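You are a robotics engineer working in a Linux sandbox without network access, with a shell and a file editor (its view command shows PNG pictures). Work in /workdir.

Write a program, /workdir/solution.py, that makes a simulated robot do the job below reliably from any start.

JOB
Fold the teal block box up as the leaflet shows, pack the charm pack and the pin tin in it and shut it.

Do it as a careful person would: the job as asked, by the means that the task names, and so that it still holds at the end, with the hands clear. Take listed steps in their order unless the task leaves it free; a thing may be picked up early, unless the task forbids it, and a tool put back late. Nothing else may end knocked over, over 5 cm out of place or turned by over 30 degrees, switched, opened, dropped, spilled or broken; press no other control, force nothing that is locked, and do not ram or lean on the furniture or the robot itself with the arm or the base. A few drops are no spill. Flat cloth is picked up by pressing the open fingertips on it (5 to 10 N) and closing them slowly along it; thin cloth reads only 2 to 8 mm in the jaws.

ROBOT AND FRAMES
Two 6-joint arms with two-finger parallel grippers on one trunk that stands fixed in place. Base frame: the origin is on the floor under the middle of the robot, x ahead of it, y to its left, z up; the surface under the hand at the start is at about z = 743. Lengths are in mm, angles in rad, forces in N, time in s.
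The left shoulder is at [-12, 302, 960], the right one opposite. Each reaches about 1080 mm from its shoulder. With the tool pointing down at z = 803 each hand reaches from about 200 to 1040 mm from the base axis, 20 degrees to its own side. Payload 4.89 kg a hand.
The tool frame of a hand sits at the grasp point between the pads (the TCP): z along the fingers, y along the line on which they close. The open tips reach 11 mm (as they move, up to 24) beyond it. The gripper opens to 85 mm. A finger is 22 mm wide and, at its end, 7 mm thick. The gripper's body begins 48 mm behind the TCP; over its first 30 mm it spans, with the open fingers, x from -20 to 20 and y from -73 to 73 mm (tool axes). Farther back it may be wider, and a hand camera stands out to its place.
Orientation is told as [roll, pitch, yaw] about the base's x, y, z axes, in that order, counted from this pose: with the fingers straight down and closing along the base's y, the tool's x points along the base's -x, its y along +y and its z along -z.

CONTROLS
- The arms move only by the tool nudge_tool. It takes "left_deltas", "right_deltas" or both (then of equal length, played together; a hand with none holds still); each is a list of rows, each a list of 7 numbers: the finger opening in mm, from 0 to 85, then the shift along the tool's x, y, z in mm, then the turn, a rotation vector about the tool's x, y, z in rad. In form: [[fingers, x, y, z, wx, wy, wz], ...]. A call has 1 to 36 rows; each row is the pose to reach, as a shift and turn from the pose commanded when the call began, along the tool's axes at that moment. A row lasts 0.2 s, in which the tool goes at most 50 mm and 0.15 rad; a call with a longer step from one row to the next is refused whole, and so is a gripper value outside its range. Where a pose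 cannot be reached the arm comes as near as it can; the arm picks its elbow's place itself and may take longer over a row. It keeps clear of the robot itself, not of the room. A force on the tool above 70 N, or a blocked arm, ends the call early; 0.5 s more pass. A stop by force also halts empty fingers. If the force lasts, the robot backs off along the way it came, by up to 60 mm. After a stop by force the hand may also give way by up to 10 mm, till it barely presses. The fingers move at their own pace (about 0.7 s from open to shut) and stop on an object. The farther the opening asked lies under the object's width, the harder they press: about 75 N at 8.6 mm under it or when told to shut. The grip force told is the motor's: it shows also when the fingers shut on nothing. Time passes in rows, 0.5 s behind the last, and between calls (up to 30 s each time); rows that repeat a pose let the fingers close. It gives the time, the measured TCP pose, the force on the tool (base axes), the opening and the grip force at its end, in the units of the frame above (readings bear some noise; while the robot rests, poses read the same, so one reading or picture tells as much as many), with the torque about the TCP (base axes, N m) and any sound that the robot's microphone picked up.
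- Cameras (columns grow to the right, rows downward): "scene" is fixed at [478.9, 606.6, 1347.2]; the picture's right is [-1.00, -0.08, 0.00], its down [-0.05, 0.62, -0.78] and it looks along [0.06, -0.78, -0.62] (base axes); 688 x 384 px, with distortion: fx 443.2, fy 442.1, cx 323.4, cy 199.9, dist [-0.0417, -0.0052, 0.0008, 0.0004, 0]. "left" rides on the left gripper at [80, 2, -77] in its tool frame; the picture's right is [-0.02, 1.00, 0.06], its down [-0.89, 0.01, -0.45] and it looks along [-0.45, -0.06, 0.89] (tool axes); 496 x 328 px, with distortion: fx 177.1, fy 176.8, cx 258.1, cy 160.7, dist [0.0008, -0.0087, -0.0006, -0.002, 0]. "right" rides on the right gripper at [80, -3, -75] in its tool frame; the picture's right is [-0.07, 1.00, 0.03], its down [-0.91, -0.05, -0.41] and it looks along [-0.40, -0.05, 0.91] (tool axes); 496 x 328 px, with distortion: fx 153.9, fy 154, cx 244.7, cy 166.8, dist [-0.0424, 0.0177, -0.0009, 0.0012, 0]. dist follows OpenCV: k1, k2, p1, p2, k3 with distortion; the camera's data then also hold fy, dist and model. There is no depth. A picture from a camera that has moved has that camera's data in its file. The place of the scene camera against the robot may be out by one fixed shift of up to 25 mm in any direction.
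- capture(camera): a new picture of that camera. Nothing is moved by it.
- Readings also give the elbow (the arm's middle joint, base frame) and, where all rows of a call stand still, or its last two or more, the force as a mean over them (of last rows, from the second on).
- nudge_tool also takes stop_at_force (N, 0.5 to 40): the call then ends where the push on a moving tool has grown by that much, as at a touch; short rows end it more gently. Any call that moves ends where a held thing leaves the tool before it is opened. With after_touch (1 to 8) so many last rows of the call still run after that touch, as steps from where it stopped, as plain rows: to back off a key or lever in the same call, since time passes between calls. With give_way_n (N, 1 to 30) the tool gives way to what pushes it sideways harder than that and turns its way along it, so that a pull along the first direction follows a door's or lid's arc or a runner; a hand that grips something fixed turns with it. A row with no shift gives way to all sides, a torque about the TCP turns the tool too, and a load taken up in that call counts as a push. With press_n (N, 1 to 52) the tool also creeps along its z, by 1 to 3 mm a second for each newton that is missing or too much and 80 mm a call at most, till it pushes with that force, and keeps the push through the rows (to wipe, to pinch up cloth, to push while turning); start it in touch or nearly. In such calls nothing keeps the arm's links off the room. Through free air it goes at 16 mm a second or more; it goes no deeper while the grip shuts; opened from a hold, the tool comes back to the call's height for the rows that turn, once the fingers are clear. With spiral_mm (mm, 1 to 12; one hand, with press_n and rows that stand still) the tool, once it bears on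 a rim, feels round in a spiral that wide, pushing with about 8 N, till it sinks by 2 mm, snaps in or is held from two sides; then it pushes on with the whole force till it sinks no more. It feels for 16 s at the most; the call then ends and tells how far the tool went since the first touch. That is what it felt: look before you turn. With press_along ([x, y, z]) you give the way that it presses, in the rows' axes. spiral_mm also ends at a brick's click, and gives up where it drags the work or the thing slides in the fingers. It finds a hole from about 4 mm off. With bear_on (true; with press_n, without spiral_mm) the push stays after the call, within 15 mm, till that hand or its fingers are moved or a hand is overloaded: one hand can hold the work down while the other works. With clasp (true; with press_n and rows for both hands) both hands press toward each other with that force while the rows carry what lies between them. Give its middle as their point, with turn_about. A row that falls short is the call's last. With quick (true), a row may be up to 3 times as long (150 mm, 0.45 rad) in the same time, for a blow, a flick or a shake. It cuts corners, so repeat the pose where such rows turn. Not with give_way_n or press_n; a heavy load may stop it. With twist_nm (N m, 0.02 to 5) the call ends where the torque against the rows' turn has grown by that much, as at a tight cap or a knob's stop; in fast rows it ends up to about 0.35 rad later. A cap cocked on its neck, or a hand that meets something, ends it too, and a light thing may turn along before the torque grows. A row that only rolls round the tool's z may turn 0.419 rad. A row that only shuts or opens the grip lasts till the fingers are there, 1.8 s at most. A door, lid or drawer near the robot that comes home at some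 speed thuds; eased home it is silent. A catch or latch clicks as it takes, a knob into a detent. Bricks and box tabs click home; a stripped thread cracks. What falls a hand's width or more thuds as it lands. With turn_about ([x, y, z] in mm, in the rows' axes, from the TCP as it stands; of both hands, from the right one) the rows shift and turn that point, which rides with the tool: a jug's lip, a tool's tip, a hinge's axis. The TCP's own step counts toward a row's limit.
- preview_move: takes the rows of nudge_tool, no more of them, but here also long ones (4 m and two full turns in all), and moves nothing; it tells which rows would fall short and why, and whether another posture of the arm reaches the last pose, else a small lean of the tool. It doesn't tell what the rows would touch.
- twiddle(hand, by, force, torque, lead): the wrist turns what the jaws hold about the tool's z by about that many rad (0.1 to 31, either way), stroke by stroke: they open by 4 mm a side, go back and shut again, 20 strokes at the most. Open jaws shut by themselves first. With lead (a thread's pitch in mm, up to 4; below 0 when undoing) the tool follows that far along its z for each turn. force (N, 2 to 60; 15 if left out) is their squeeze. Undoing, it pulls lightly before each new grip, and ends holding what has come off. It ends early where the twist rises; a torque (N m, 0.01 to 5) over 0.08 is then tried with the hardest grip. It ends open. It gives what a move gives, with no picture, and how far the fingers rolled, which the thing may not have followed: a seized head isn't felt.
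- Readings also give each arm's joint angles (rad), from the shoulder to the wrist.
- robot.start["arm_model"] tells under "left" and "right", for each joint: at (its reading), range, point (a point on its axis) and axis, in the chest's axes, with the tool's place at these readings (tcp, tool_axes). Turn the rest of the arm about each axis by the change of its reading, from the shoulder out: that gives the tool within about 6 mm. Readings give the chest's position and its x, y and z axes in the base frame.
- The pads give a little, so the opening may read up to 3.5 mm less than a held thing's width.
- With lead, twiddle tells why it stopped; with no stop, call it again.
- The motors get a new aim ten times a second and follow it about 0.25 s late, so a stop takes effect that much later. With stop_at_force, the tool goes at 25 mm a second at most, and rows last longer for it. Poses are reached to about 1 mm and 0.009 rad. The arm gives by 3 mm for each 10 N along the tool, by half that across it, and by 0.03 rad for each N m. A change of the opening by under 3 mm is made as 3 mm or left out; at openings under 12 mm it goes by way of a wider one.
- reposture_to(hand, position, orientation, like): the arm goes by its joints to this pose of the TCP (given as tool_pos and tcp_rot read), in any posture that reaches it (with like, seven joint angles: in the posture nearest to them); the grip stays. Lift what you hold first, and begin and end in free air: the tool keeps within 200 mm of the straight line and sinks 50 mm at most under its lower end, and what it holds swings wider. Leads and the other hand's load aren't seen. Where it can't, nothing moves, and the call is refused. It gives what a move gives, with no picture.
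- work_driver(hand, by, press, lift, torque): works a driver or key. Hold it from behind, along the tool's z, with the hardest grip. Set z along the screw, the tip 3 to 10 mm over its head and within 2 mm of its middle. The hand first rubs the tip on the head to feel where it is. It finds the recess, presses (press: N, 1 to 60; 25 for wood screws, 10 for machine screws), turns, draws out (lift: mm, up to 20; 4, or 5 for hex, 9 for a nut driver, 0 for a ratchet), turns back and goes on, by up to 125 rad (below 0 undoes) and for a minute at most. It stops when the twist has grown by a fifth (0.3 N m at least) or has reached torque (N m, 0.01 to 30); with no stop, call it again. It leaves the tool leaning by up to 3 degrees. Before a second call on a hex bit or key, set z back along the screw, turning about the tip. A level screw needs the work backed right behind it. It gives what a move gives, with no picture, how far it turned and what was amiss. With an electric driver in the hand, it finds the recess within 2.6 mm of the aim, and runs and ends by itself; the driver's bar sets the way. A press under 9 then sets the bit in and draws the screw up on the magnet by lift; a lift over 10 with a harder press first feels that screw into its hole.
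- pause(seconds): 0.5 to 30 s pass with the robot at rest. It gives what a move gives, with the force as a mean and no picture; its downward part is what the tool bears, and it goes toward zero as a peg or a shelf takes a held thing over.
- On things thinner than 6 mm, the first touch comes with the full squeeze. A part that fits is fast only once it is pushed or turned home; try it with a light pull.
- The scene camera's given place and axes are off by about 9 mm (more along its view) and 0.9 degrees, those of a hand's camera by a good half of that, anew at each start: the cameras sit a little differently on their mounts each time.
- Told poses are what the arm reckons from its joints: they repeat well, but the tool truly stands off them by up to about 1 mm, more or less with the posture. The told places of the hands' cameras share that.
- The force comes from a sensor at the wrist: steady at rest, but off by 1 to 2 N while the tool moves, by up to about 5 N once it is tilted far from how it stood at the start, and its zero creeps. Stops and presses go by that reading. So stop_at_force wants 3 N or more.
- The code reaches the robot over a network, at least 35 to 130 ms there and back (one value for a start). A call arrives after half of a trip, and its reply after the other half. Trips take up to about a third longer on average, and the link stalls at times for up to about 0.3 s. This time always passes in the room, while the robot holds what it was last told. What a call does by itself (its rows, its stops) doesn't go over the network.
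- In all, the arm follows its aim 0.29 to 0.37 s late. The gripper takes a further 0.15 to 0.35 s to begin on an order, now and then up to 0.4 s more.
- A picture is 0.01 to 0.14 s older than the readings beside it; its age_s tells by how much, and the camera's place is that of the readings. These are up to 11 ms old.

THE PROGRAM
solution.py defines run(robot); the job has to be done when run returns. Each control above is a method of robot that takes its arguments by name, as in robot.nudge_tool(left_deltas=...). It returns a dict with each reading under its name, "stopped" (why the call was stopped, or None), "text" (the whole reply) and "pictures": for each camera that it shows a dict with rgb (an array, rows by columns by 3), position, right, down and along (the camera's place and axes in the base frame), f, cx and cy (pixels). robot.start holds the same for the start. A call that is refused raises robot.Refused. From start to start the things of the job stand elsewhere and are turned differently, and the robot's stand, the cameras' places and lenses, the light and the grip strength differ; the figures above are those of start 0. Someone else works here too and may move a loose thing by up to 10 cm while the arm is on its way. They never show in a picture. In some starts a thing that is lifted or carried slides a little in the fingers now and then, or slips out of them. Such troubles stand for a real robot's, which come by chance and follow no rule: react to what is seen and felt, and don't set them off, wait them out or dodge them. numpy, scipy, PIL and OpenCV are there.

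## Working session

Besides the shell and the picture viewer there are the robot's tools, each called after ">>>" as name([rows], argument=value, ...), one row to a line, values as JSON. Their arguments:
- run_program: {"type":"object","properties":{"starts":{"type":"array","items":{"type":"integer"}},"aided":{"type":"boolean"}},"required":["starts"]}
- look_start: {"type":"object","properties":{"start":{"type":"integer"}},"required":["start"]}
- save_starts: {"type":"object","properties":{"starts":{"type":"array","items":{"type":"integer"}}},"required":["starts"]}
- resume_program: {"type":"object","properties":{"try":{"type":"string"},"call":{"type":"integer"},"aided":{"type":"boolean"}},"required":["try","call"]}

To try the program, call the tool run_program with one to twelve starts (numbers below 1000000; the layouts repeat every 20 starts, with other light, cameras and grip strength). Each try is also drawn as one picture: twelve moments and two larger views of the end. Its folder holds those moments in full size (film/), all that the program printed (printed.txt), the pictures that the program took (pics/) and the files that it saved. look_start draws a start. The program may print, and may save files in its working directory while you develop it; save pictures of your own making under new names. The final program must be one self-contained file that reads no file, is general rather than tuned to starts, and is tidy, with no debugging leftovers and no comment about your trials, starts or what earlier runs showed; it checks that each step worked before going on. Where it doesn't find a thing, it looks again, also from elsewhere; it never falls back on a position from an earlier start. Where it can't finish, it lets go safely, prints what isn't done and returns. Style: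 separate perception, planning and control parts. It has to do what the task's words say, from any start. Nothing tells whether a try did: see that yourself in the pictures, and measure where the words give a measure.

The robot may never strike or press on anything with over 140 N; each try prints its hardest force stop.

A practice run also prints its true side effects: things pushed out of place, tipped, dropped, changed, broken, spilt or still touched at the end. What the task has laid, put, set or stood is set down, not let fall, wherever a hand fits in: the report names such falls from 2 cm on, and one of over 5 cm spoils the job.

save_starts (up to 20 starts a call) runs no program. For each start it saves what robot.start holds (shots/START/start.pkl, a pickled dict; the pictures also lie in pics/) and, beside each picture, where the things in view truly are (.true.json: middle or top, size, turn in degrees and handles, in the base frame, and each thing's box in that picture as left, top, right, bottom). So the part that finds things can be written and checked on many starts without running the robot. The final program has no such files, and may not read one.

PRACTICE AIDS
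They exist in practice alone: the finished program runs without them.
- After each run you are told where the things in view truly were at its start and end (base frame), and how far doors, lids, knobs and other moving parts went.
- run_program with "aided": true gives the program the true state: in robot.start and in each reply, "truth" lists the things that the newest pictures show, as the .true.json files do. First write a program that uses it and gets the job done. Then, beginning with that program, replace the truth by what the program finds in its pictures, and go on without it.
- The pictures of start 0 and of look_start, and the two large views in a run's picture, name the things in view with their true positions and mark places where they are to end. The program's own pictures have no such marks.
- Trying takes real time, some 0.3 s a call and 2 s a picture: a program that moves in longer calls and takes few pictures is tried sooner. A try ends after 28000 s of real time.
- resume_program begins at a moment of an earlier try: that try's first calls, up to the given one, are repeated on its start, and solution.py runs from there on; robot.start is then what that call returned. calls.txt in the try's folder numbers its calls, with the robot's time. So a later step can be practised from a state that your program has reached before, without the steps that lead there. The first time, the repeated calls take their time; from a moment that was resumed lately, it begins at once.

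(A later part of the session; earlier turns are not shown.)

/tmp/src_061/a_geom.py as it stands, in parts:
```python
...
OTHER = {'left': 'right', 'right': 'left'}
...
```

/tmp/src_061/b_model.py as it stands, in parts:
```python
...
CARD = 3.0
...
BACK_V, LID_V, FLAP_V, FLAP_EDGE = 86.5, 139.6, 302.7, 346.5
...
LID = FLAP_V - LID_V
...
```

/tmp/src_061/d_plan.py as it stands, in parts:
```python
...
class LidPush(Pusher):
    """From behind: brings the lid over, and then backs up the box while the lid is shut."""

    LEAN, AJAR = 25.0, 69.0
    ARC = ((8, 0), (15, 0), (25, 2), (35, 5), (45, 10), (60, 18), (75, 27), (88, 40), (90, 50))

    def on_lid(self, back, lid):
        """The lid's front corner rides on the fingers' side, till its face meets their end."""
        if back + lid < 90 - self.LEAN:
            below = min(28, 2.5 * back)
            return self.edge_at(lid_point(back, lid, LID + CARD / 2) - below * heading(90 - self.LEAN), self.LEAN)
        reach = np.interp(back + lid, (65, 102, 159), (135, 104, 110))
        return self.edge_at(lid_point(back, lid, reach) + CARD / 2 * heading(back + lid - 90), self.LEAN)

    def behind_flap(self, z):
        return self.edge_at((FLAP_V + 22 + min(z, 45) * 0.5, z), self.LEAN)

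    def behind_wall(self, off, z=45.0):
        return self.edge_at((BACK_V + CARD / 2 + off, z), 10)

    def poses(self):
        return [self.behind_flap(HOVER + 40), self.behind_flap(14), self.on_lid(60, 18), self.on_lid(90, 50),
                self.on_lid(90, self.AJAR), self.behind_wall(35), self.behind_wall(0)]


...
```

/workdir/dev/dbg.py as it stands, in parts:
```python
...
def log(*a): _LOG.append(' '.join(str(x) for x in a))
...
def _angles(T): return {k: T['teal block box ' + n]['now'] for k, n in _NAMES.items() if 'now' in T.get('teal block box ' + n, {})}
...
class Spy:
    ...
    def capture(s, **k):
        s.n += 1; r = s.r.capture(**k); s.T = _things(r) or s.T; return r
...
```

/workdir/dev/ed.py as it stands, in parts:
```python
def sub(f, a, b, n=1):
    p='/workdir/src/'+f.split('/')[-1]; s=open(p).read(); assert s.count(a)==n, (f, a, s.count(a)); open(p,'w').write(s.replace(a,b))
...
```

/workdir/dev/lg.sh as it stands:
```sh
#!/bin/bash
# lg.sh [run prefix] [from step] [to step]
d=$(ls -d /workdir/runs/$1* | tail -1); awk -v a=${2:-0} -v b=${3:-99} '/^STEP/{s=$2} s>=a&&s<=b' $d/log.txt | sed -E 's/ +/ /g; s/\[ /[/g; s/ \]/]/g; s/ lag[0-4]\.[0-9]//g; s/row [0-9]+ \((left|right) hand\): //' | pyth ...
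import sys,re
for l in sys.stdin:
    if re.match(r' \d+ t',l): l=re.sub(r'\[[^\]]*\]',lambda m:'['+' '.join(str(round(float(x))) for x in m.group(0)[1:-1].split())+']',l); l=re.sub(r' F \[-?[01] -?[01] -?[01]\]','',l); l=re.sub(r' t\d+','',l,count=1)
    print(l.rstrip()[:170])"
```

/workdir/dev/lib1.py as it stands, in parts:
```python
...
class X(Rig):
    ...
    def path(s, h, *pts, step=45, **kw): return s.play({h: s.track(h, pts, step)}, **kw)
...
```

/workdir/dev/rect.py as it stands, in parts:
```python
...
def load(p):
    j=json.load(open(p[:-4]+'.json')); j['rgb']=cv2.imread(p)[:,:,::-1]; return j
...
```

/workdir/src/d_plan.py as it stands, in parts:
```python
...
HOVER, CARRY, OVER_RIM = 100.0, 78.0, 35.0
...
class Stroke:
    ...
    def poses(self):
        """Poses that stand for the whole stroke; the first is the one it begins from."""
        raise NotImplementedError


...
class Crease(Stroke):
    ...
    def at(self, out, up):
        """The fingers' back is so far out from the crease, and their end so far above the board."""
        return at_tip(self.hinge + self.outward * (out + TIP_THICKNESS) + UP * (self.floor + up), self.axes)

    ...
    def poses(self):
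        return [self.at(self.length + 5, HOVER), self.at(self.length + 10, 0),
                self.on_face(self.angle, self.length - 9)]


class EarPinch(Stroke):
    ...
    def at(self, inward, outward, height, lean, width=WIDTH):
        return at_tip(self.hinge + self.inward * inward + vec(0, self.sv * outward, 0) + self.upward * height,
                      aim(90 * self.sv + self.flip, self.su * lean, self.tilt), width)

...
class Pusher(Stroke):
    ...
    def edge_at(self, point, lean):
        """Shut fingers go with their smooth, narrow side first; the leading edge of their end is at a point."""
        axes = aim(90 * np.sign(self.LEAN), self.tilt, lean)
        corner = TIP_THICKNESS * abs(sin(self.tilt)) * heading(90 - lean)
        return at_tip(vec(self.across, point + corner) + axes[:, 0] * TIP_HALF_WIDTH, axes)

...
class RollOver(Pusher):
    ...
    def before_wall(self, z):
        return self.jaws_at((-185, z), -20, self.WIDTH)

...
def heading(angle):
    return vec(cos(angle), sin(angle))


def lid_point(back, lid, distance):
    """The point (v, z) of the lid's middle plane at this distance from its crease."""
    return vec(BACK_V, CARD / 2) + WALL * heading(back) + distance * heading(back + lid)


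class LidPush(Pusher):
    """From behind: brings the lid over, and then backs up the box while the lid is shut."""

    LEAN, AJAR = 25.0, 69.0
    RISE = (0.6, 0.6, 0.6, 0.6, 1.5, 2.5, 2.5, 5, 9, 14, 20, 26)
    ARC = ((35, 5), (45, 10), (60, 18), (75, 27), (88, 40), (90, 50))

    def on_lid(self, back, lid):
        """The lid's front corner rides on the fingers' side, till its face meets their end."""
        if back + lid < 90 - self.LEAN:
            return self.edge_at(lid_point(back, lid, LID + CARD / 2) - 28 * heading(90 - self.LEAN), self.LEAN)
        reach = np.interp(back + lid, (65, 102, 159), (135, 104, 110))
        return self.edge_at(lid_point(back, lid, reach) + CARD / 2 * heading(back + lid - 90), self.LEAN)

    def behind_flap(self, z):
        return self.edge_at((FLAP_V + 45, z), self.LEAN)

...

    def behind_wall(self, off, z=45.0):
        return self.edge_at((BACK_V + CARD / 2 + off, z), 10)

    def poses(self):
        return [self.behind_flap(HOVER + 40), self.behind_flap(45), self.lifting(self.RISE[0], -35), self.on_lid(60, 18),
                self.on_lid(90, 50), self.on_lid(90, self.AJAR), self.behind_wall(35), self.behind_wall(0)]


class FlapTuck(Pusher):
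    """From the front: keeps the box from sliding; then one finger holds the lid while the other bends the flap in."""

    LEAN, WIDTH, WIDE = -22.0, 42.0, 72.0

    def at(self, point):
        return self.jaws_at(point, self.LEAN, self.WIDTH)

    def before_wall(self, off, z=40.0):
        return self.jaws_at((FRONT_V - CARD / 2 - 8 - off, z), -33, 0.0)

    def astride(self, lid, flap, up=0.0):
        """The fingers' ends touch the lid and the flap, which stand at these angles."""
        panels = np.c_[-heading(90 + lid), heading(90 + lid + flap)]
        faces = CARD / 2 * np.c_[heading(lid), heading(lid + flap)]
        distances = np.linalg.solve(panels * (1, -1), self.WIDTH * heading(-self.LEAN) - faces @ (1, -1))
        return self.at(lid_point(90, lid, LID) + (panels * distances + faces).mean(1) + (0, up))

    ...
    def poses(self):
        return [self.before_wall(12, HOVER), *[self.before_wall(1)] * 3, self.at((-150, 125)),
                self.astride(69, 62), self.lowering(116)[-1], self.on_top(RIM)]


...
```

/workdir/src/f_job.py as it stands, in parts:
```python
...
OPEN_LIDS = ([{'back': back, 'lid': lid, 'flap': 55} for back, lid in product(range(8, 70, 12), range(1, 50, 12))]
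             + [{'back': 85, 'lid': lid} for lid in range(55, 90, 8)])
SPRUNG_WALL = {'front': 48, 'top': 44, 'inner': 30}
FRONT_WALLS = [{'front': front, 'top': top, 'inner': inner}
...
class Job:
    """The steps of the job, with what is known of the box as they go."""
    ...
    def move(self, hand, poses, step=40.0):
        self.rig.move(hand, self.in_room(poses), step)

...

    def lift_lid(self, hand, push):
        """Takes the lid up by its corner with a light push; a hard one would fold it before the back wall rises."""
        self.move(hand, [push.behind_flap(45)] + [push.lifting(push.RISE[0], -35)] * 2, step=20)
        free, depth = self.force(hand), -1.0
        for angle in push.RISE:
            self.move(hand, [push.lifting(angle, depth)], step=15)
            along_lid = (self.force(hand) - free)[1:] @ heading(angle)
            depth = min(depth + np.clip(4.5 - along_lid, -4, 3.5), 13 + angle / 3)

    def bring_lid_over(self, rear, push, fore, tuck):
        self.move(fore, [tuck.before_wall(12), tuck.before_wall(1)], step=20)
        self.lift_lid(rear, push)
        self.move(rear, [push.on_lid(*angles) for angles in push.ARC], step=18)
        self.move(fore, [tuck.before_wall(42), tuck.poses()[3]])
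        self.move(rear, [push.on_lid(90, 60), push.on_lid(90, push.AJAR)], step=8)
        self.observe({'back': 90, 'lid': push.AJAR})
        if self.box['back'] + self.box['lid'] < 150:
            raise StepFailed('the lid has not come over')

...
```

>>> resume_program(try="061_start315", call=373, aided=true)

```text
start 315: the program ran to its end; ended at 611 s after 67 calls; force stops 0; side effects: none; picture: runs/065_start315/film.png
truly, at the start (base frame, mm): teal block box middle [511.0, 192.0, 743.0], turned 2.0 degrees; charm pack middle [510.0, -233.0, 751.0], turned 3.0 degrees; teal block box inside top [511.0, 194.0, 744.0], turned 2.0 degrees; pin tin middle [701.0, -90.0, 753.0], turned -110.0 degrees; teal block box right back ear middle [614.0, 309.0, 743.0], turned to 0.0 degrees (shut 90.0, open 0.0); teal block box right lid wing middle [599.0, 421.0, 743.0], turned to 0.0 degrees (shut 90.0, open 0.0); teal block box right side middle [619.0, 197.0, 743.0], turned to -0.0 degrees (shut 90.0, open 0.0); teal block box back wall middle [506.0, 305.0, 743.0], turned to -0.0 degrees (shut 90.0, open 0.0); teal block box lid middle [502.0, 413.0, 743.0], turned to -0.0 degrees (shut 90.0, open 0.0); purple-edged project board middle [556.0, 120.0, 737.0], turned -78.0 degrees; teal block box right front ear middle [623.0, 84.0, 743.0], turned to -0.0 degrees (shut 90.0, open 0.0); block box leaflet middle [877.0, 111.0, 865.0], turned -84.0 degrees; teal block box lid flap middle [497.0, 517.0, 743.0], turned to -0.0 degrees (shut 90.0, open 0.0); teal block box left back ear middle [398.0, 300.0, 743.0], turned to 0.0 degrees (shut 90.0, open 0.0); teal block box left lid wing middle [404.0, 413.0, 743.0], turned to 0.0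 degrees (shut 90.0, open 0.0); teal block box inner wall middle [518.0, 20.0, 743.0], turned to 0.0 degrees (shut 90.0, open 0.0)
truly, at the end (base frame, mm): teal block box middle [509.0, 193.0, 743.0], turned 3.0 degrees; charm pack middle [509.0, 156.0, 754.0], turned 2.0 degrees; teal block box inside top [509.0, 195.0, 744.0], turned 3.0 degrees; pin tin middle [509.0, 220.0, 756.0], turned -78.0 degrees; teal block box lid flap middle [505.0, 284.0, 932.0], turned to 56.9 degrees (shut 90.0, open 0.0); teal block box lid middle [503.0, 317.0, 843.0], turned to 77.6 degrees (shut 90.0, open 0.0); teal block box left lid wing middle [430.0, 292.0, 843.0], turned to 97.1 degrees (shut 90.0, open 0.0); teal block box wall top middle [513.0, 110.0, 796.0], turned to 93.2 degrees (shut 90.0, open 0.0); teal block box right lid wing middle [578.0, 299.0, 843.0], turned to 97.2 degrees (shut 90.0, open 0.0); teal block box front wall middle [513.0, 106.0, 770.0], turned to 89.5 degrees (shut 90.0, open 0.0); teal block box left back ear middle [452.0, 267.0, 770.0], turned to 102.5 degrees (shut 90.0, open 0.0); teal block box inner wall middle [513.0, 114.0, 769.0], turned to 86.1 degrees (shut 90.0, open 0.0); teal block box back wall middle [504.0, 305.0, 753.0], turned to 21.2 degrees (shut 90.0, open 0.0); teal block box right back ear middle [558.0, 272.0, 770.0], turned to 102.5 degrees (shut 90.0, open 0.0); purple-edged project board middle [562.0, 121.0, 737.0], turned -78.0 degrees; teal block box left side middle [427.0, 189.0, 770.0], turned to 89.7 degrees (shut 90.0, open 0.0)
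truly, parts that move: teal block box right back ear turns from 90 (shut) to 0 (open) degrees: 0 at the start, 0 to 172 on the way, 102.5 at the end; teal block box right lid wing turns from 90 (shut) to 0 (open) degrees: 0 at the start, 0 to 107 on the way, 97.2 at the end; teal block box right side turns from 90 (shut) to 0 (open) degrees: -0 at the start, -0 to 89.8 on the way, 89.8 at the end; teal block box back wall turns from 90 (shut) to 0 (open) degrees: -0 at the start, -0 to 47.1 on the way, 21.2 at the end; teal block box lid turns from 90 (shut) to 0 (open) degrees: -0 at the start, -0 to 125.7 on the way, 77.6 at the end; teal block box right front ear turns from 90 (shut) to 0 (open) degrees: -0 at the start, -0 to -0 on the way, -0 at the end; teal block box lid flap turns from 90 (shut) to 0 (open) degrees: -0 at the start, -0 to 104.9 on the way, 56.9 at the end; teal block box left back ear turns from 90 (shut) to 0 (open) degrees: 0 at the start, 0 to 172 on the way, 102.5 at the end
step 14 failed: the lid does not stay down
GAVE UP shut the box
t=611 calls=440 real=122
```

```bash
cd /workdir && bash dev/lg.sh 065 | cut -c1-200 | sed -n 5,48p
```

```text
 379 r5 [1 -97 40]
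 380 l9 [0 350 3]
 381 l3 [0 316 4] lf=81
 None 0.1 81.4 87.6 87.6 97.3 97.2 89.8 89.8
 383 l1 [0 314 4] lf=85
 None 0.1 84.8 87.6 87.6 97.3 97.2 89.8 89.8
 385 l1 [0 311 3] F [-1 3 0] lf=87
 None 0.0 87.2 87.6 87.6 97.3 97.2 89.8 89.8
 387 l1 [-1 310 3] F [0 4 2]
 None -0.0 87.4 87.6 87.6 97.3 97.2 89.8 89.8
 389 l2 [0 310 5] F [0 2 0] lf=77
 None 1.0 77.2 87.6 87.6 97.3 97.2 89.8 89.8
 391 l2 [0 309 6] F [0 4 1] lf=66
 None 1.4 66.4 87.6 87.6 97.3 97.2 89.8 89.8
 393 l1 [0 308 7] F [0 6 1]
 None 1.4 66.4 87.6 87.6 97.3 97.2 89.8 89.8
 395 l1 [0 308 16] F [0 4 1] lf=64
 None 1.4 63.9 87.6 87.6 97.3 97.2 89.8 89.8
 397 l1 [0 306 30] F [0 4 1] l=2 lf=62
 None 2.3 61.6 87.6 87.6 97.3 97.2 89.8 89.8
 399 l2 [0 303 49] F [0 5 2] lf=60
 None 3.4 59.6 87.6 87.6 97.3 97.2 89.8 89.8
 401 l2 [0 297 70] F [-1 4 2] l=4 lf=58
 None 4.3 58.0 87.6 87.6 97.3 97.2 89.8 89.8
 403 l2 [0 288 91] F [-1 3 2] l=6
 None 5.8 58.0 87.6 87.6 97.3 97.2 89.8 89.8
 405 l3 [0 259 113] lag7.3 F [-3 12 13] l=44 lf=77
 None 43.9 76.8 87.6 87.6 97.3 97.2 89.8 89.8
 407 l3 [0 217 145] F [0 1 4] l=63 lf=62
 None 63.1 61.6 87.6 87.6 97.2 97.2 89.8 89.8
 409 l4 [0 150 165] F [0 -1 2] l=86 lf=56
 None 85.9 55.4 87.6 87.6 97.2 97.1 89.8 89.8
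 411 l4 [0 90 153] F [-1 -2 7] l=110 llw=103 lbe=128 rlw=103 rbe=127
 None 109.6 55.4 127.4 127.5 103.2 103.1 89.8 89.8
 413 l4 [0 33 135] F [0 -2 1] l=106 lf=52 llw=107 lbe=158 rlw=107 rbe=157
 None 105.8 51.9 157.4 157.5 107.0 106.9 89.8 89.8
 415 l2 [0 14 121] F [0 -2 2] lbe=162 rbe=162
 None 104.8 51.9 162.4 162.4 107.0 106.9 89.8 89.8
 417 r4 [1 -97 40] l=104
 418 l6 [0 -6 92] F [1 -2 2] l=114 lbe=170 rbe=170
 match 0.52 cpu 0.8
 OBS 421 err [-0.6 1.6 -0.1] 0.2 wt 87/93 iw 92/86 l 82/114 lf 58/52 llw 104/107 lbe 89/170 rlw 98/107 rbe 92/170
 422 r5 [0 -71 122] w42.3/42 g0 bw=47 llw=105 rlw=105
 423 r4 [0 -71 101] w42.3/42 g0
```

```bash
cd /workdir && cat > /tmp/bw.py <<'EOF'
import pickle,glob,numpy as np
for d in sorted(glob.glob('runs/05[3-9]*')+glob.glob('runs/06[01]*')):
    try: s=pickle.load(open(d+'/states.pkl','rb'))
    except Exception: continue
    st=s['states']
    if 14 not in st or 9 not in st or 'true' not in s: continue
    def g(lo,hi,first=False):
        o=[]
        for n,T in sorted(s['true'].items()):
            if lo<=n<=hi and 'teal block box lid flap' in T:
                z=T['teal block box lid flap']['pivot'][2]-T['teal block box']['foot_top_z'][0]
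                o.append((round(z,1),T.get('teal block box back wall',{}).get('now'),T.get('teal block box lid',{}).get('now'),T['teal block box lid flap']['now']))
        return (o[0] if first else o[-1]) if o else None
    b=st[14]['box']
    print(d[5:], g(st[8]['call'],st[9]['call']), g(st[14]['call'],9999,True), 'est %.1f %.1f'%(b['back'],b['lid']))
EOF
python3 /tmp/bw.py; grep -n "class LidSwing" -A32 src/d_plan.py; grep -n "class Pusher" -A32 src/d_plan.py
```

```text
053_start16 (12.0, 3.8, -1.4, 25.1) (25.0, None, -0.9, 52.0) est 8.3 0.0
053_start201 (16.0, 4.5, -1.0, 25.5) (26.0, None, -0.9, 53.0) est 5.8 0.0
053_start205 (17.0, 5.0, -1.0, 26.0) (25.0, None, -0.9, 53.0) est 6.1 0.0
054_start204 (25.0, 6.7, -0.9, 25.6) (35.0, None, -0.9, 53.1) est 8.5 0.0
054_start206 (16.0, 4.6, -1.0, 25.4) (25.0, None, -0.9, 51.0) est 7.2 0.0
157:class LidSwing(Stroke):
158-    """The fingers pinch the lid's flap and swing lid and back wall up about the back crease."""
159-
160-    WIDTH, DEPTH, MOST_LEAN, ANGLE = 58.0, 25.0, 25.0, 98.0
161-    pins = BOTTOM_PINS
162-    shapes = [{'back': 90, 'lid': 12}]
163-
164-    def __init__(self, across, flip, tilt, first_lean):
165-        self.across, self.flip, self.tilt, self.first_lean = across, flip, tilt, first_lean
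166-
167-    def at(self, angle, off=0.0):
168-        lean = max(self.first_lean - angle, -self.MOST_LEAN)
169-        radius = FLAP_V - BACK_V - 0.7
170-        crease = vec(self.across, BACK_V + radius * cos(angle), CARD / 2 + radius * sin(angle))
171-        return at_tip(crease + (self.DEPTH + off) * vec(0, sin(lean), cos(lean)), aim(self.flip, self.tilt, lean))
172-
173-    def astride(self, off):
174-        return self.at(0, off)._replace(width=self.WIDTH)
175-
176-    def swing(self):
177-        return [self.at(angle) for angle in np.linspace(0, self.ANGLE, 13)]
178-
179-    def poses(self):
180-        return [shifted(self.astride(35), UP * 50), self.astride(35)] + self.swing()[::4]
181-
182-
183-class Pusher(Stroke):
184-    """Fingers that push along v, at one place across the box. Points are (v, z); the wrist leans toward +v."""
185-
186-    def __init__(self, across, tilt, flip=0):
187-        self.across, self.tilt, self.flip = across, tilt, flip
188-
189-    def edge_at(self, point, lean):
183:class Pusher(Stroke):
184-    """Fingers that push along v, at one place across the box. Points are (v, z); the wrist leans toward +v."""
185-
186-    def __init__(self, across, tilt, flip=0):
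187-        self.across, self.tilt, self.flip = across, tilt, flip
188-
189-    def edge_at(self, point, lean):
190-        """Shut fingers go with their smooth, narrow side first; the leading edge of their end is at a point."""
191-        axes = aim(90 * np.sign(self.LEAN), self.tilt, lean)
192-        corner = TIP_THICKNESS * abs(sin(self.tilt)) * heading(90 - lean)
193-        return at_tip(vec(self.across, point + corner) + axes[:, 0] * TIP_HALF_WIDTH, axes)
194-
195-    def jaws_at(self, point, lean, width):
196-        """The fingers stand one behind the other; the middle between their ends is at a point."""
197-        corner = TIP_HALF_WIDTH * abs(sin(self.tilt)) * heading(90 - lean)
198-        return at_tip(vec(self.across, point + corner), aim(self.flip, self.tilt, lean), width)
199-
200-
201-class WallRaise(Pusher):
202-    """Shut fingers get under the inner wall, stand the front wall up and press its top flat."""
203-
204-    LEAN = -25.0
205-    ARC = ((6, 94), (9.5, 60), (22, 61), (42, 61), (62, 62), (82, 65), (94, 68.5), (101, 66.7))
206-    pins = BOTTOM_PINS
207-    shapes = [{'front': 75, 'top': 50, 'inner': 50}]
208-
209-    def __init__(self, across, tilt, flip):
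210-        super().__init__(across, tilt, flip)
211-        self.opener = Crease('inner', INNER_V - INNER_EDGE + CARD * (abs(across) > 20), 0, across, flip, tilt)
212-
213-    def lever(self, pin):
214-        return self.opener.lever(pin)
215-Traceback (most recent call last):
  File "/tmp/bw.py", line 15, in <module>
    print(d[5:], g(st[8]['call'],st[9]['call']), g(st[14]['call'],9999,True), 'est %.1f %.1f'%(b['back'],b['lid']))
                                                 ~^^^^^^^^^^^^^^^^^^^^^^^^^^
  File "/tmp/bw.py", line 11, in g
    z=T['teal block box lid flap']['pivot'][2]-T['teal block box']['foot_top_z'][0]
                                               ~^^^^^^^^^^^^^^^^^^
KeyError: 'teal block box'
```

```bash
cd /workdir && sed -i "s/if lo<=n<=hi and 'teal block box lid flap' in T:/if lo<=n<=hi and 'teal block box lid flap' in T and 'teal block box' in T:/" /tmp/bw.py && python3 /tmp/bw.py
```

```text
053_start16 (12.0, 3.8, -1.4, 25.1) (25.0, None, -0.9, 52.0) est 8.3 0.0
053_start201 (16.0, 4.5, -1.0, 25.5) (26.0, None, -0.9, 53.0) est 5.8 0.0
053_start205 (17.0, 5.0, -1.0, 26.0) (25.0, None, -0.9, 53.0) est 6.1 0.0
054_start204 (25.0, 6.7, -0.9, 25.6) (35.0, None, -0.9, 53.1) est 8.5 0.0
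054_start206 (16.0, 4.6, -1.0, 25.4) (25.0, None, -0.9, 51.0) est 7.2 0.0
054_start209 (15.0, 4.4, -1.2, 26.1) (25.0, None, -0.9, 54.4) est 6.2 0.0
054_start210 (23.0, 6.3, -0.9, 25.6) (35.0, None, -0.8, 51.8) est 8.2 0.0
054_start213 (17.0, 4.8, -0.7, 24.3) (26.0, None, -0.9, 50.9) est 6.6 0.0
054_start219 (9.0, 3.3, -1.8, 26.7) (17.0, None, -1.0, 52.6) est 4.4 0.0
057_start203 (11.0, 3.2, -0.9, 24.6) (19.0, None, -0.9, 52.7) est 5.4 0.0
057_start207 (18.0, 5.0, -0.7, 24.8) (28.0, None, -0.9, 50.8) est 6.7 0.0
057_start209 (18.0, 5.1, -1.0, 26.2) (29.0, None, -0.9, 54.3) est 7.7 0.0
057_start211 (19.0, 5.1, None, 26.8) (27.0, None, -0.9, 52.0) est 5.4 0.0
057_start214 (18.0, 5.2, -0.9, 25.7) (30.0, None, -0.9, 52.6) est 7.3 0.0
057_start215 (9.0, 3.8, -2.4, 29.0) (22.0, None, -0.9, 51.7) est 5.3 0.0
057_start217 (9.0, 3.3, -1.7, 25.9) (20.0, None, -0.9, 53.3) est 4.4 0.0
057_start219 (14.0, 4.6, -1.7, 26.4) (22.0, None, -0.9, 52.1) est 5.9 0.0
060_start300 (16.0, 3.4, 0.7, 25.9) (21.0, None, 1.1, 52.5) est 3.0 0.0
060_start301 (14.0, 3.1, 0.4, 25.1) (20.0, None, 0.6, 52.1) est 4.7 0.0
060_start302 (12.0, 3.9, -1.4, 28.5) (22.0, None, -0.9, 54.0) est 5.2 0.0
060_start304 (17.0, 4.6, -1.0, 25.7) (26.0, None, -0.9, 54.6) est 6.0 0.0
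060_start305 (20.0, 5.6, -1.0, 26.5) (30.0, None, -0.9, 52.2) est 6.9 0.0
060_start306 (19.0, 5.0, -0.7, 25.1) (29.0, None, -0.9, 52.2) est 7.1 0.0
060_start307 (14.0, 3.8, -0.8, 24.0) (24.0, None, -0.9, 51.6) est 6.3 0.0
060_start312 (16.0, 4.6, -0.8, 25.5) (26.0, None, -0.9, 53.8) est 6.3 0.0
060_start316 (13.0, 3.2, None, 33.7) (21.0, None, 0.2, 51.5) est 5.5 0.0
060_start318 (17.0, 4.7, -0.8, 24.9) (28.0, None, -0.9, 53.2) est 5.9 0.0
061_start303 (21.0, 5.8, -0.8, 26.0) (34.0, None, -0.8, 51.6) est 14.0 0.0
061_start305 (16.0, 5.0, -1.4, 26.4) (27.0, None, -0.9, 53.5) est 6.7 0.0
061_start308 (16.0, 4.5, -0.9, 25.7) (26.0, 7.0, -0.9, 53.0) est 6.7 0.0
061_start309 (17.0, 4.7, -0.8, 25.4) (28.0, None, -0.9, 51.6) est 8.0 0.0
061_start310 (15.0, 4.4, -1.0, 26.0) (25.0, None, -0.9, 51.7) est 6.1 0.0
061_start311 (17.0, 4.8, None, 25.8) (27.0, None, -0.9, 51.7) est 6.7 0.0
061_start313 (19.0, 5.6, -1.0, 25.9) (31.0, None, -0.9, 52.2) est 7.4 0.0
061_start314 (17.0, 4.7, -0.8, 24.9) (26.0, None, -0.9, 53.2) est 6.5 0.0
061_start315 (7.0, 1.0, 0.3, 28.5) (11.0, None, 0.1, 51.3) est 3.1 0.0
061_start319 (18.0, 5.2, -0.9, 27.8) (23.0, None, -0.9, 51.4) est 5.3 0.0
```

```bash
cd /workdir
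python3 - <<'EOF'
import sys; sys.path.insert(0,'dev')
from ed import *
sub('d_plan.py',"""    RISE = (0.6, 0.6, 0.6, 0.6, 1.5, 2.5, 2.5, 5, 9, 14, 20, 26)
    ARC = ((35, 5), (45, 10), (60, 18), (75, 27), (88, 40), (90, 50))
""","""    ARC = ((8, 0), (15, 0), (25, 2), (35, 5), (45, 10), (60, 18), (75, 27), (88, 40), (90, 50))

    def loosening(self):
        \"\"\"Carried up a little by the edge of its flap, the lid settles high enough for the fingers to get under it.\"\"\"
        return [self.edge_at((FLAP_V + off, z), 0) for off, z in ((48, 32), (10, 32), (-4, 80), (48, 80))]
""")
sub('d_plan.py',"""            return self.edge_at(lid_point(back, lid, LID + CARD / 2) - 28 * heading(90 - self.LEAN), self.LEAN)
""","""            below = min(28, 2.5 * back)
            return self.edge_at(lid_point(back, lid, LID + CARD / 2) - below * heading(90 - self.LEAN), self.LEAN)
""")
s=open('src/d_plan.py').read()
a=s.index("        return self.edge_at((FLAP_V + 45, z), self.LEAN)"); b=s.index("    def behind_wall(")
s=s[:a]+"        return self.edge_at((FLAP_V + 22 + min(z, 45) * 0.5, z), self.LEAN)\n\n"+s[b:]
a=s.index("        return [self.behind_flap(HOVER + 40), self.behind_flap(45)"); b=s.index("class FlapTuck")
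s=s[:a]+"""        return [self.behind_flap(HOVER + 40), self.loosening()[1], self.behind_flap(14), self.on_lid(60, 18),
                self.on_lid(90, 50), self.on_lid(90, self.AJAR), self.behind_wall(35), self.behind_wall(0)]


"""+s[b:]
open('src/d_plan.py','w').write(s)
s=open('src/f_job.py').read()
a=s.index("    def lift_lid("); b=s.index("    def bring_lid_over(")
s=s[:a]+s[b:]
s=s.replace("""        self.lift_lid(rear, push)
""","""        self.move(rear, push.loosening(), step=18)
        self.move(rear, [push.behind_flap(45), push.behind_flap(14)], step=25)
""")
s=s.replace("""             + [{'back': 85, 'lid': lid} for lid in range(55, 90, 8)])""","""             + [{'back': 85, 'lid': lid} for lid in range(55, 90, 8)]
             + [{'back': 20, 'lid': 80}, {'back': 45, 'lid': 114}])""")
s=s.replace("""        if self.box['back'] + self.box['lid'] < 150:""","""        if self.box['back'] < 70 or self.box['back'] + self.box['lid'] < 150:""")
open('src/f_job.py','w').write(s)
EOF
cat > dev/x1.py <<'EOF'
_mv=Job.move
def _m(self,hand,poses,step=40.):
    for ps in ([[p] for p in poses] if step==18 else [poses]):
        _mv(self,hand,ps,step)
        if step in (15,18):
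            self.rig.robot.capture(camera=OTHER[hand]); T=self.rig.robot.T; A=_angles(T); log('      ',A.get('back'),A.get('lid'),A.get('flap'),T.get('teal block box lid flap',{}).get('pivot'))
Job.move=_m
ATTEMPTS=1
EOF
python3 dev/build.py from=061_start315:14 extra=x1.py; grep -n "def choose_pushers" -A22 src/d_plan.py
```

```text
resume 061_start315 call 373
517:    def choose_pushers(self, box):
518-        """The hand that works from behind the box, its LidPush, and the other hand's FlapTuck."""
519-        frame, options = box.frame(), []
520-
521-        def possible(hand, strokes):
522-            for stroke in strokes:
523-                path = [placed(frame, pose) for pose in stroke.poses()]
524-                if self.follows(hand, path, margin=1.5):
525-                    cost = abs(stroke.across) / 25 + (stroke.tilt / 20) ** 2
526-                    yield cost + max(self.effort(hand, pose, pose) for pose in path), stroke, path
527-
528-        tilts = (0, -15, 15, -28, 28, -40, 40)
529-        for hand, across in product(HANDS, (0, -20, 20, -40, 40)):
530-            backs = possible(hand, [LidPush(across, tilt) for tilt in tilts])
531-            fronts = possible(OTHER[hand], [FlapTuck(across, tilt, flip) for tilt, flip in product(tilts, (0, 180))])
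532-            options += [(back[0] + front[0], hand, back, front) for back, front in product(backs, fronts)]
533-        for _, hand, (_, back, back_path), (_, front, front_path) in sorted(options, key=lambda option: option[0]):
534-            pairs = [(self.arms[hand].balls(a), self.arms[OTHER[hand]].balls(b)) for a, b in zip(back_path, front_path)]
535-            if all(min(gap(a, b) - self.arm_gap / 2, self.room_gap(a), self.room_gap(b)) > 0 for a, b in pairs):
536-                return hand, back, front
537-        raise NoPlan('the hands cannot reach both ends of the box')
538-
539-    def holding(self, foot, yaw, lean, width):
```

>>> resume_program(try="061_start315", call=373, aided=true)

```text
start 315: the program ran to its end; ended at 608 s after 57 calls; force stops 0; side effects: kit flap is still touched; picture: runs/066_start315/film.png
truly, at the start (base frame, mm): teal block box middle [511.0, 192.0, 743.0], turned 2.0 degrees; charm pack middle [510.0, -233.0, 751.0], turned 3.0 degrees; teal block box inside top [511.0, 194.0, 744.0], turned 2.0 degrees; pin tin middle [701.0, -90.0, 753.0], turned -110.0 degrees; teal block box right back ear middle [614.0, 309.0, 743.0], turned to 0.0 degrees (shut 90.0, open 0.0); teal block box right lid wing middle [599.0, 421.0, 743.0], turned to 0.0 degrees (shut 90.0, open 0.0); teal block box right side middle [619.0, 197.0, 743.0], turned to -0.0 degrees (shut 90.0, open 0.0); teal block box back wall middle [506.0, 305.0, 743.0], turned to -0.0 degrees (shut 90.0, open 0.0); teal block box lid middle [502.0, 413.0, 743.0], turned to -0.0 degrees (shut 90.0, open 0.0); purple-edged project board middle [556.0, 120.0, 737.0], turned -78.0 degrees; teal block box right front ear middle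 [623.0, 84.0, 743.0], turned to -0.0 degrees (shut 90.0, open 0.0); block box leaflet middle [877.0, 111.0, 865.0], turned -84.0 degrees; teal block box lid flap middle [497.0, 517.0, 743.0], turned to -0.0 degrees (shut 90.0, open 0.0); teal block box left back ear middle [398.0, 300.0, 743.0], turned to 0.0 degrees (shut 90.0, open 0.0); teal block box left lid wing middle [404.0, 413.0, 743.0], turned to 0.0 degrees (shut 90.0, open 0.0); teal block box inner wall middle [518.0, 20.0, 743.0], turned to 0.0 degrees (shut 90.0, open 0.0)
truly, at the end (base frame, mm): teal block box middle [506.0, 225.0, 743.0], turned 3.0 degrees; charm pack middle [507.0, 185.0, 754.0], turned 2.0 degrees; teal block box inside top [506.0, 227.0, 744.0], turned 3.0 degrees; pin tin middle [505.0, 251.0, 756.0], turned -77.0 degrees; teal block box lid flap middle [503.0, 298.0, 953.0], turned to -65.4 degrees (shut 90.0, open 0.0); teal block box lid middle [502.0, 313.0, 861.0], turned to 58.1 degrees (shut 90.0, open 0.0); teal block box left lid wing middle [429.0, 289.0, 857.0], turned to 97.0 degrees (shut 90.0, open 0.0); teal block box right lid wing middle [577.0, 296.0, 857.0], turned to 97.0 degrees (shut 90.0, open 0.0); teal block box left back ear middle [450.0, 307.0, 769.0], turned to 87.7 degrees (shut 90.0, open 0.0); teal block box wall top middle [511.0, 142.0, 796.0], turned to 93.2 degrees (shut 90.0, open 0.0); teal block box back wall middle [501.0, 328.0, 764.0], turned to 53.8 degrees (shut 90.0, open 0.0); teal block box front wall middle [511.0, 139.0, 770.0], turned to 89.5 degrees (shut 90.0, open 0.0); teal block box right back ear middle [554.0, 312.0, 769.0], turned to 87.7 degrees (shut 90.0, open 0.0); teal block box inner wall middle [510.0, 146.0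, 769.0], turned to 86.1 degrees (shut 90.0, open 0.0); teal block box left side middle [425.0, 221.0, 770.0], turned to 90.1 degrees (shut 90.0, open 0.0); purple-edged project board middle [562.0, 121.0, 737.0], turned -78.0 degrees
truly, parts that move: teal block box right back ear turns from 90 (shut) to 0 (open) degrees: 0 at the start, 0 to 102.2 on the way, 87.7 at the end; teal block box right lid wing turns from 90 (shut) to 0 (open) degrees: 0 at the start, 0 to 97.3 on the way, 97 at the end; teal block box right side turns from 90 (shut) to 0 (open) degrees: -0 at the start, -0 to 90.1 on the way, 90.1 at the end; teal block box back wall turns from 90 (shut) to 0 (open) degrees: -0 at the start, -0 to 90.9 on the way, 53.8 at the end; teal block box lid turns from 90 (shut) to 0 (open) degrees: -0 at the start, -0 to 95 on the way, 58.1 at the end; teal block box right front ear turns from 90 (shut) to 0 (open) degrees: -0 at the start, -0 to -0 on the way, -0 at the end; teal block box lid flap turns from 90 (shut) to 0 (open) degrees: -0 at the start, -139.3 to 73.5 on the way, -65.4 at the end; teal block box left back ear turns from 90 (shut) to 0 (open) degrees: 0 at the start, 0 to 102.2 on the way, 87.7 at the end
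step 14 failed: the lid does not stay down
GAVE UP shut the box
t=608 calls=430 real=119
```

```bash
cd /workdir && bash dev/lg.sh 066 | cut -c1-160 | sed -n 5,60p
```

```text
 379 r5 [1 -97 39]
 380 l6 [0 361 32]
 None 0.1 51.3 [491.0, 493.0, 752.0]
 382 l3 [0 324 32] lf=74
 None 0.1 73.5 [492.0, 492.0, 745.0]
 384 l3 [0 310 80] l=2
 None 2.2 72.9 [492.0, 487.0, 791.0]
 386 l3 [0 362 80] lf=51
 None 2.2 51.4 [492.0, 489.0, 786.0]
 388 l6 [0 342 10] F [0 -2 1]
 389 l3 [0 303 10] F [0 -2 0]
 None 2.2 51.4 [492.0, 489.0, 784.0]
 391 l2 [-1 295 28] F [0 -2 0] bw=14
 14.1 2.3 51.5 [492.0, 484.0, 802.0]
 393 l3 [0 279 69] F [0 -2 0] bw=23
 23.2 3.2 51.5 [492.0, 472.0, 836.0]
 395 l3 [-1 253 108] bw=34 l=6
 34.2 5.6 51.5 [493.0, 446.0, 877.0]
 397 l3 [0 216 144] F [0 -2 0] bw=47
 47.0 7.0 51.5 [496.0, 409.0, 914.0]
 399 l4 [0 150 164] bw=65 l=10
 65.2 9.5 51.4 [499.0, 342.0, 948.0]
 401 l4 [0 90 151] bw=84 lbe=89
 84.4 11.0 51.4 [503.0, 267.0, 958.0]
 403 l4 [0 34 136] bw=90 l=34 tilt2
 90.5 34.6 51.4 [508.0, 177.0, 932.0]
 405 l2 [0 15 121] l=48 rbe=90
 90.5 48.0 51.4 [508.0, 155.0, 904.0]
 407 r4 [1 -97 40]
 408 l6 [-1 -6 92] F [0 0 2] bw=86 l=75 lf=-23
 match 0.61 cpu 0.9
 OBS 411 err [-0.7 -0.1 -0.1] 0.2 wt 87/93 iw 92/86 lf 56/-23 llw 104/97 lbe 86/89
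 412 r5 [0 -72 123] F [-1 -4 -1] w42.9/42 g0 lf=-88
 413 r4 [0 -72 101] F [0 -2 1] w42.3/42 g0 l=79 lf=-69
 414 l8 [3 113 55] lag12.8 F [-1 13 31] bw=91 l=73 lf=-79 lbe=93 rbe=93
 415 l3 [3 103 55] lag12.9 F [0 13 29] lf=-91 lbe=100 rbe=100
 416 r11 [1 -48 89] F [-2 -4 1] w44.1/42 g0 l=76 lf=-123 lbe=102 rbe=102
 417 r9 [1 -58 68] F [0 -3 1] w43.2/42 g0 l=87 lf=-134
 418 r4 [0 -73 64] w72.5/72 g0 l=91
 419 r9 [1 -73 33] F [0 -2 4] w73.7/72 g2 lf=-139
 420 l3 [0 129 118] bw=88 l=95 lf=-129 lbe=90
 421 r4 [0 -72 130] w71.9/72 g0 bw=55 l=56 lf=-80 lbe=88 rbe=88
 422 l22 [-42 161 157] r22 [2 -166 156] l=59 lf=-65
 match 0.52 cpu 0.9
 OBS 425 err [1.4 0.6 -0.1] -0.9 wt 87/93 iw 92/86 bw 21/55 l 79/59 lf 88/-65 llw 104/97 rbe 93/88
FAILED the lid does not stay down
 426 l2 [-50 130 166]
 427 r2 [4 -195 166]
 match 0.59 cpu 0.8
 OBS 430 err [1.7 0.7 -0.1] -1.1 wt 87/93 iw 92/86 l 40/58 lf 52/-65 llw 104/97 rlw 103/97 rbe 93/88
END err [1.7 0.7 -0.1] -1.1 wt 87/93 iw 92/86 l 40/58 lf 52/-65 llw 104/97 rlw 103/97 rbe 93/88
```

```bash
cd /workdir && python3 - <<'EOF'
import sys; sys.path.insert(0,'dev')
from ed import *
sub('d_plan.py',"""    def astride(self, lid, flap, up=0.0):""","""    def waiting(self):
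        return self.at((-150, 125))

    def astride(self, lid, flap, up=0.0):""")
sub('d_plan.py',"*[self.before_wall(1)] * 3, self.at((-150, 125)),","*[self.before_wall(1)] * 3, self.waiting(),")
sub('f_job.py',"tuck.poses()[3]","tuck.waiting()")
EOF
grep -n "poses()\[" src/*.py | cut -c1-170; python3 dev/build.py from=061_start315:14; grep -n "def holding" -A62 src/d_plan.py; grep -n "def holds" -A6 src/b_model.py
```

```text
src/d_plan.py:235:        return (self.opener.poses()[:2] + self.get_under() + self.raising()[::3] + self.flattening()[-1:]
src/f_job.py:146:            if self.approach({hand: stroke.poses()[0], OTHER[hand]: shifted(pin, UP * HOVER)}):
src/f_job.py:196:            self.move(hand, [stroke.at(stroke.length + 11, 35), stroke.poses()[0]])
src/f_job.py:215:        self.move(hand, stroke.ease() + stroke.poses()[:1] * 2)
src/f_job.py:251:        self.move(hand, stroke.poses()[1:3], step=15)
src/f_job.py:376:            if self.approach({rear: push.poses()[0], fore: tuck.poses()[0]}):
resume 061_start315 call 373
542:    def holding(self, foot, yaw, lean, width):
543-        """The pose that holds an item by its sides, with the wrist leaning away from the camera."""
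544-        axes = turn(UP * yaw) @ aim(0, -lean)
545-        return at_tip(foot + UP * (5 + tip_extent(axes, UP)) + 6 * axes[:, 2] * (1, 1, 0), axes, width)
546-
547-    def can_lift(self, hand, pose, other_arm):
548-        """Whether a hand can take a pose, and rise from it to the height at which it carries."""
549-        return all(self.fits(hand, stop) and gap(self.arms[hand].balls(stop), other_arm) > 2 * self.arm_gap
550-                   for stop in (pose, shifted(pose, UP * CARRY)))
551-
552-    def free_spots(self, box, kind):
553-        """Places (u, v) in the box that leave room for the other item, or that it has left."""
554-        spots = np.array([distance * heading(angle) for distance in (34, 28) for angle in range(0, 360, 90)])
555-        for item in self.items.values():
556-            if item.kind != kind and box.holds(item.foot):
557-                room = np.minimum(np.abs(spots - box.frame().local(item.foot)[:2]).max(1), 68)
558-                return spots[room > room.max() - 1]
559-        return spots[:4]
560-
561-    def place_for(self, box, kind, hand, lean, poses):
562-        """The cost of the best pose to set an item down in the box, and that pose in the box's frame."""
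563-        obstacles = np.vstack([card_balls(box), self.clutter(kind)])
564-        start, other_arm = poses[hand], self.arms[OTHER[hand]].balls(poses[OTHER[hand]])
565-        options = [(np.inf, None)]
566-        for spot, yaw in product(self.free_spots(box, kind), range(0, 360, 90 if kind is PACK else 30)):
567-            place = self.holding(vec(spot, CARD), yaw, lean, kind.size)
568-            pose = placed(box.frame(), place)
569-            if self.can_lift(hand, pose, other_arm):
570-                room = gap(hand_balls(pose._replace(width=kind.size + 12)), obstacles)
571-                if room > -4:
572-                    options.append((self.effort(hand, pose, start) + max(0, 8 - room) / 2 + abs(spot[0]) / 100, place))
573-        return min(options, key=lambda option: option[0])
574-
575-    def choose_fetch(self, box, item, poses):
576-        """The best hand and hold to take an item and set it down in the box, and where the other hand waits."""
577-        obstacles = np.vstack([card_balls(box), self.clutter(item.kind)])
578-        turns, skews = (range(0, 360, 90), (0, -14, 14)) if item.kind is PACK else (range(0, 360, 10), (0,))
579-        best = Fetch(np.inf, None, None, None, None)
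580-        for lean, hand, drawn_in in product((0, 12, 22, 32, 42), HANDS, (False, True)):
581-            aside, least = self.park(OTHER[hand], drawn_in), lean / 10 + drawn_in / 2
582-            if aside is None or least >= best.cost:
583-                continue
584-            grasps, other_arm = [(np.inf, None, None)], self.arms[OTHER[hand]].balls(aside)
585-            for yaw, skew in product(item.yaw + np.array(turns), skews):
586-                pose = self.holding(item.foot, yaw + skew, lean, item.kind.size)
587-                if self.can_lift(hand, pose, other_arm):
588-                    room = gap(hand_balls(pose._replace(width=OPEN)), obstacles)
589-                    cost = least + abs(skew) / 7 + self.effort(hand, pose, poses[hand]) + max(0, 5 - room) / 2
590-                    grasps.append((cost, yaw + skew, pose))
591-            cost, yaw, grasp = min(grasps, key=lambda option: option[0])
592-            if cost < best.cost:
593-                cost += self.place_for(box, item.kind, hand, lean, {hand: grasp, OTHER[hand]: aside})[0]
594-                best = min(best, Fetch(cost, hand, yaw, lean, aside), key=lambda fetch: fetch.cost)
595-        if best.hand is None:
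596-            raise NoPlan('no hand can reach it')
597-        return best
598-
599-    def glide(self, hand, start, goal, count=None):
600-        """Poses from start to goal, one to a row, that keep the last joint within its range."""
601-        arm = self.arms[hand]
602-        rolls = arm.roll(start), arm.roll(goal)
603-        bearings = [arm.solve(pose.origin, pose.axes[:, 2])[0][0] for pose in (start, goal)]
604-        swing = np.hypot(abs(rolls[1] - rolls[0]) + abs(bearings[1] - bearings[0]),
101:    def holds(self, point):
102-        return bool(np.abs(self.frame().local(point)[:2]).max() < SIDE_U)
103-
104-    def placements(self):
105-        """For each panel, the frame that takes it from the flat blank to the room."""
106-        frames = {None: self.frame().then(folding('back', -self['back'] * self['on_lid']))}
107-        for name, panel in PANELS.items():
```

>>> resume_program(try="061_start315", call=373, aided=true)

```text
start 315: the program ran to its end; ended at 600 s after 30 calls; force stops 0; side effects: none; picture: runs/067_start315/film.png
truly, at the start (base frame, mm): teal block box middle [511.0, 192.0, 743.0], turned 2.0 degrees; charm pack middle [510.0, -233.0, 751.0], turned 3.0 degrees; teal block box inside top [511.0, 194.0, 744.0], turned 2.0 degrees; pin tin middle [701.0, -90.0, 753.0], turned -110.0 degrees; teal block box right back ear middle [614.0, 309.0, 743.0], turned to 0.0 degrees (shut 90.0, open 0.0); teal block box right lid wing middle [599.0, 421.0, 743.0], turned to 0.0 degrees (shut 90.0, open 0.0); teal block box right side middle [619.0, 197.0, 743.0], turned to -0.0 degrees (shut 90.0, open 0.0); teal block box back wall middle [506.0, 305.0, 743.0], turned to -0.0 degrees (shut 90.0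, open 0.0); teal block box lid middle [502.0, 413.0, 743.0], turned to -0.0 degrees (shut 90.0, open 0.0); purple-edged project board middle [556.0, 120.0, 737.0], turned -78.0 degrees; teal block box right front ear middle [623.0, 84.0, 743.0], turned to -0.0 degrees (shut 90.0, open 0.0); block box leaflet middle [877.0, 111.0, 865.0], turned -84.0 degrees; teal block box lid flap middle [497.0, 517.0, 743.0], turned to -0.0 degrees (shut 90.0, open 0.0); teal block box left back ear middle [398.0, 300.0, 743.0], turned to 0.0 degrees (shut 90.0, open 0.0); teal block box left lid wing middle [404.0, 413.0, 743.0], turned to 0.0 degrees (shut 90.0, open 0.0); teal block box inner wall middle [518.0, 20.0, 743.0], turned to 0.0 degrees (shut 90.0, open 0.0)
truly, at the end (base frame, mm): teal block box wall top middle [513.0, 88.0, 796.0], turned to 93.1 degrees (shut 90.0, open 0.0); teal block box front wall middle [513.0, 84.0, 770.0], turned to 89.5 degrees (shut 90.0, open 0.0); teal block box inner wall middle [513.0, 92.0, 769.0], turned to 86.2 degrees (shut 90.0, open 0.0); teal block box lid flap middle [512.0, 96.0, 770.0], turned to 86.1 degrees (shut 90.0, open 0.0); teal block box left back ear middle [451.0, 251.0, 770.0], turned to 89.5 degrees (shut 90.0, open 0.0); teal block box back wall middle [503.0, 259.0, 770.0], turned to 87.7 degrees (shut 90.0, open 0.0); teal block box lid middle [508.0, 178.0, 794.0], turned to 93.6 degrees (shut 90.0, open 0.0); purple-edged project board middle [562.0, 121.0, 737.0], turned -78.0 degrees; teal block box left lid wing middle [433.0, 171.0, 773.0], turned to 97.0 degrees (shut 90.0, open 0.0); teal block box right side middle [590.0, 176.0, 770.0], turned to 89.8 degrees (shut 90.0, open 0.0); teal block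 box left side middle [427.0, 166.0, 770.0], turned to 89.8 degrees (shut 90.0, open 0.0); block box leaflet middle [877.0, 111.0, 865.0], turned -84.0 degrees
truly, parts that move: teal block box right back ear turns from 90 (shut) to 0 (open) degrees: 0 at the start, 0 to 90 on the way, 89.5 at the end; teal block box right lid wing turns from 90 (shut) to 0 (open) degrees: 0 at the start, 0 to 97.3 on the way, 97.1 at the end; teal block box right side turns from 90 (shut) to 0 (open) degrees: -0 at the start, -0 to 89.8 on the way, 89.8 at the end; teal block box back wall turns from 90 (shut) to 0 (open) degrees: -0 at the start, -0 to 90.5 on the way, 87.7 at the end; teal block box lid turns from 90 (shut) to 0 (open) degrees: -0 at the start, -0 to 94.4 on the way, 93.6 at the end; teal block box right front ear turns from 90 (shut) to 0 (open) degrees: -0 at the start, -0 to -0 on the way, -0 at the end; teal block box lid flap turns from 90 (shut) to 0 (open) degrees: -0 at the start, -0 to 112.4 on the way, 86.1 at the end; teal block box left back ear turns from 90 (shut) to 0 (open) degrees: 0 at the start, 0 to 90 on the way, 89.5 at the end
ALL DONE
t=600 calls=403 real=88
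```

```bash
cd /workdir && bash dev/lg.sh 067 | cut -c1-160 | sed -n 5,60p; bash dev/lg.sh 061_start317 13 13 | cut -c1-170 | head -70
```

```text
 379 r5 [1 -97 40]
 380 l15 [0 361 80] l=2
 381 l6 [0 341 10] F [0 -2 0]
 382 l28 [0 15 121] bw=90 l=48 lbe=90 rbe=90
 383 r5 [0 -150 125] w42.3/42 g0
 384 l6 [0 -6 92] F [0 -1 2] l=67
 match 0.72 cpu 0.6
 OBS 387 err [-0.9 0.1 -0.1] 0.5 wt 87/93 llw 107/97
 388 r4 [0 -71 122] w42.3/42 g0
 389 r4 [1 -71 101] w42.3/42 g1 l=70 lf=56
 390 l8 [-1 109 43]
 391 l2 [0 99 43] lf=59
 392 r11 [0 -48 89] F [0 -6 3] w44.1/42 g4 bw=87 l=75 lf=112
 393 r9 [1 -58 68] F [0 -3 2] w43.5/42 g3 l=84 lf=93
 394 r4 [1 -72 65] F [-1 1 4] w72.8/72 g1 l=81
 395 r9 [1 -73 40] lag8.6 F [-4 -3 21] w75.1/72 g10 l=94 lf=86
 396 l3 [0 128 119]
 397 r4 [1 -72 123] lag8.2 w72.5/72 g0 the held thing left the tool
 398 r2 [0 -73 131] w71.9/72 g0
 399 l15 [-44 160 156]
 400 r26 [4 -166 156]
 match 0.83 cpu 0.6
 OBS 403 [509.4 171.1 740.9] 3.1 wt 87/93 iw 92/86 llw 107/97 lbe 85/90
END [509.4 171.1 740.9] 3.1 wt 87/93 iw 92/86 llw 107/97 lbe 85/90
STEP 13 pack the second item call 370
 371 l9 [-161 311 235] r9 [117 -308 93] w84.8/85 g0
 ITEM pin tin [63.5 -241.4 0.] err [1.4 -2.8] -27.0
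 375 l4 [-161 312 235] r4 [63 -241 93] w84.8/85 g0
 ITEM pin tin [64.6 -234.4 0.] err [1.4 4.2] -27.0
 379 r4 [64 -234 43] w84.8/85 g0
 380 r13 [65 -234 1] lag8.7 w84.8/85 g0 FELT
 381 r2 [65 -234 14] w84.8/85 g0
 382 r1 [65 -234 6] w58.8/59 g0
 383 r1 [65 -234 6] w56.0/56 g0
 384 r1 [65 -234 5] w52.8/53 g0
 385 r1 [65 -234 5] w51.2/50 g4
 386 r4 [65 -234 5] w51.2/50 g4
 387 r1 [65 -234 5] w51.2/47 g22
 388 r4 [65 -234 5] w51.2/47 g22
 389 r7 [64 -234 83] F [0 0 -2] w51.2/47 g21
 390 r8 [0 34 85] w47.6/47 g0 the held thing left the tool
FAILED stopped in the held thing left the tool; the commanded pose is now the measured one
 391 l2 [-161 312 246]
 392 r2 [0 34 110] w47.6/47 g0
 393 l8 [-161 312 235] r8 [64 -235 93] w85.0/85 g0
 ITEM pin tin [48.5 -84.3 0.] err [38.9 -33.8] 41.0
 397 l14 [-161 312 235] r14 [49 -85 93] w85.0/85 g0
 ITEM pin tin [24. -32.5 0.] err [6.9 13.7] 41.0
 401 l14 [24 -32 94] w85.0/85 g0 r14 [-132 -308 237]
 ITEM pin tin [23.8 -37.5 0.] err [7.4 8.7] 41.0
 405 l4 [24 -37 45] F [-1 2 2] w85.0/85 g0
 406 l13 [24 -37 20] lag24.8 w85.0/85 g0 FELT
FAILED the fingers do not get down beside the pin tin
 407 l4 [24 -37 110] w85.0/85 g0
 408 r2 [-132 -308 247]
 409 l14 [23 -37 95] w85.0/85 g0 r14 [-132 -308 236]
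 ITEM pin tin [5.2 -39.8 0.] err [-10.6 5.7] 42.0
 413 l7 [6 -40 93] w85.0/85 g0 r7 [-132 -308 236]
 ITEM pin tin [17. -32. 0.] err [-0.1 15.2] 42.0
 417 l10 [18 -31 95] w85.0/85 g0 r10 [-132 -308 236]
 ITEM pin tin [24.1 -42.1 0.] err [8.4 6.2] 42.0
FAILED the pin tin keeps moving
 421 l2 [18 -31 110] w85.0/85 g0
 422 r2 [-132 -308 246]
END item err [-1. 2.4 -1.1] 1.6 wt 87/93 iw 92/86 cha [-0.3 1.7] pin [8.4 6.2]
```

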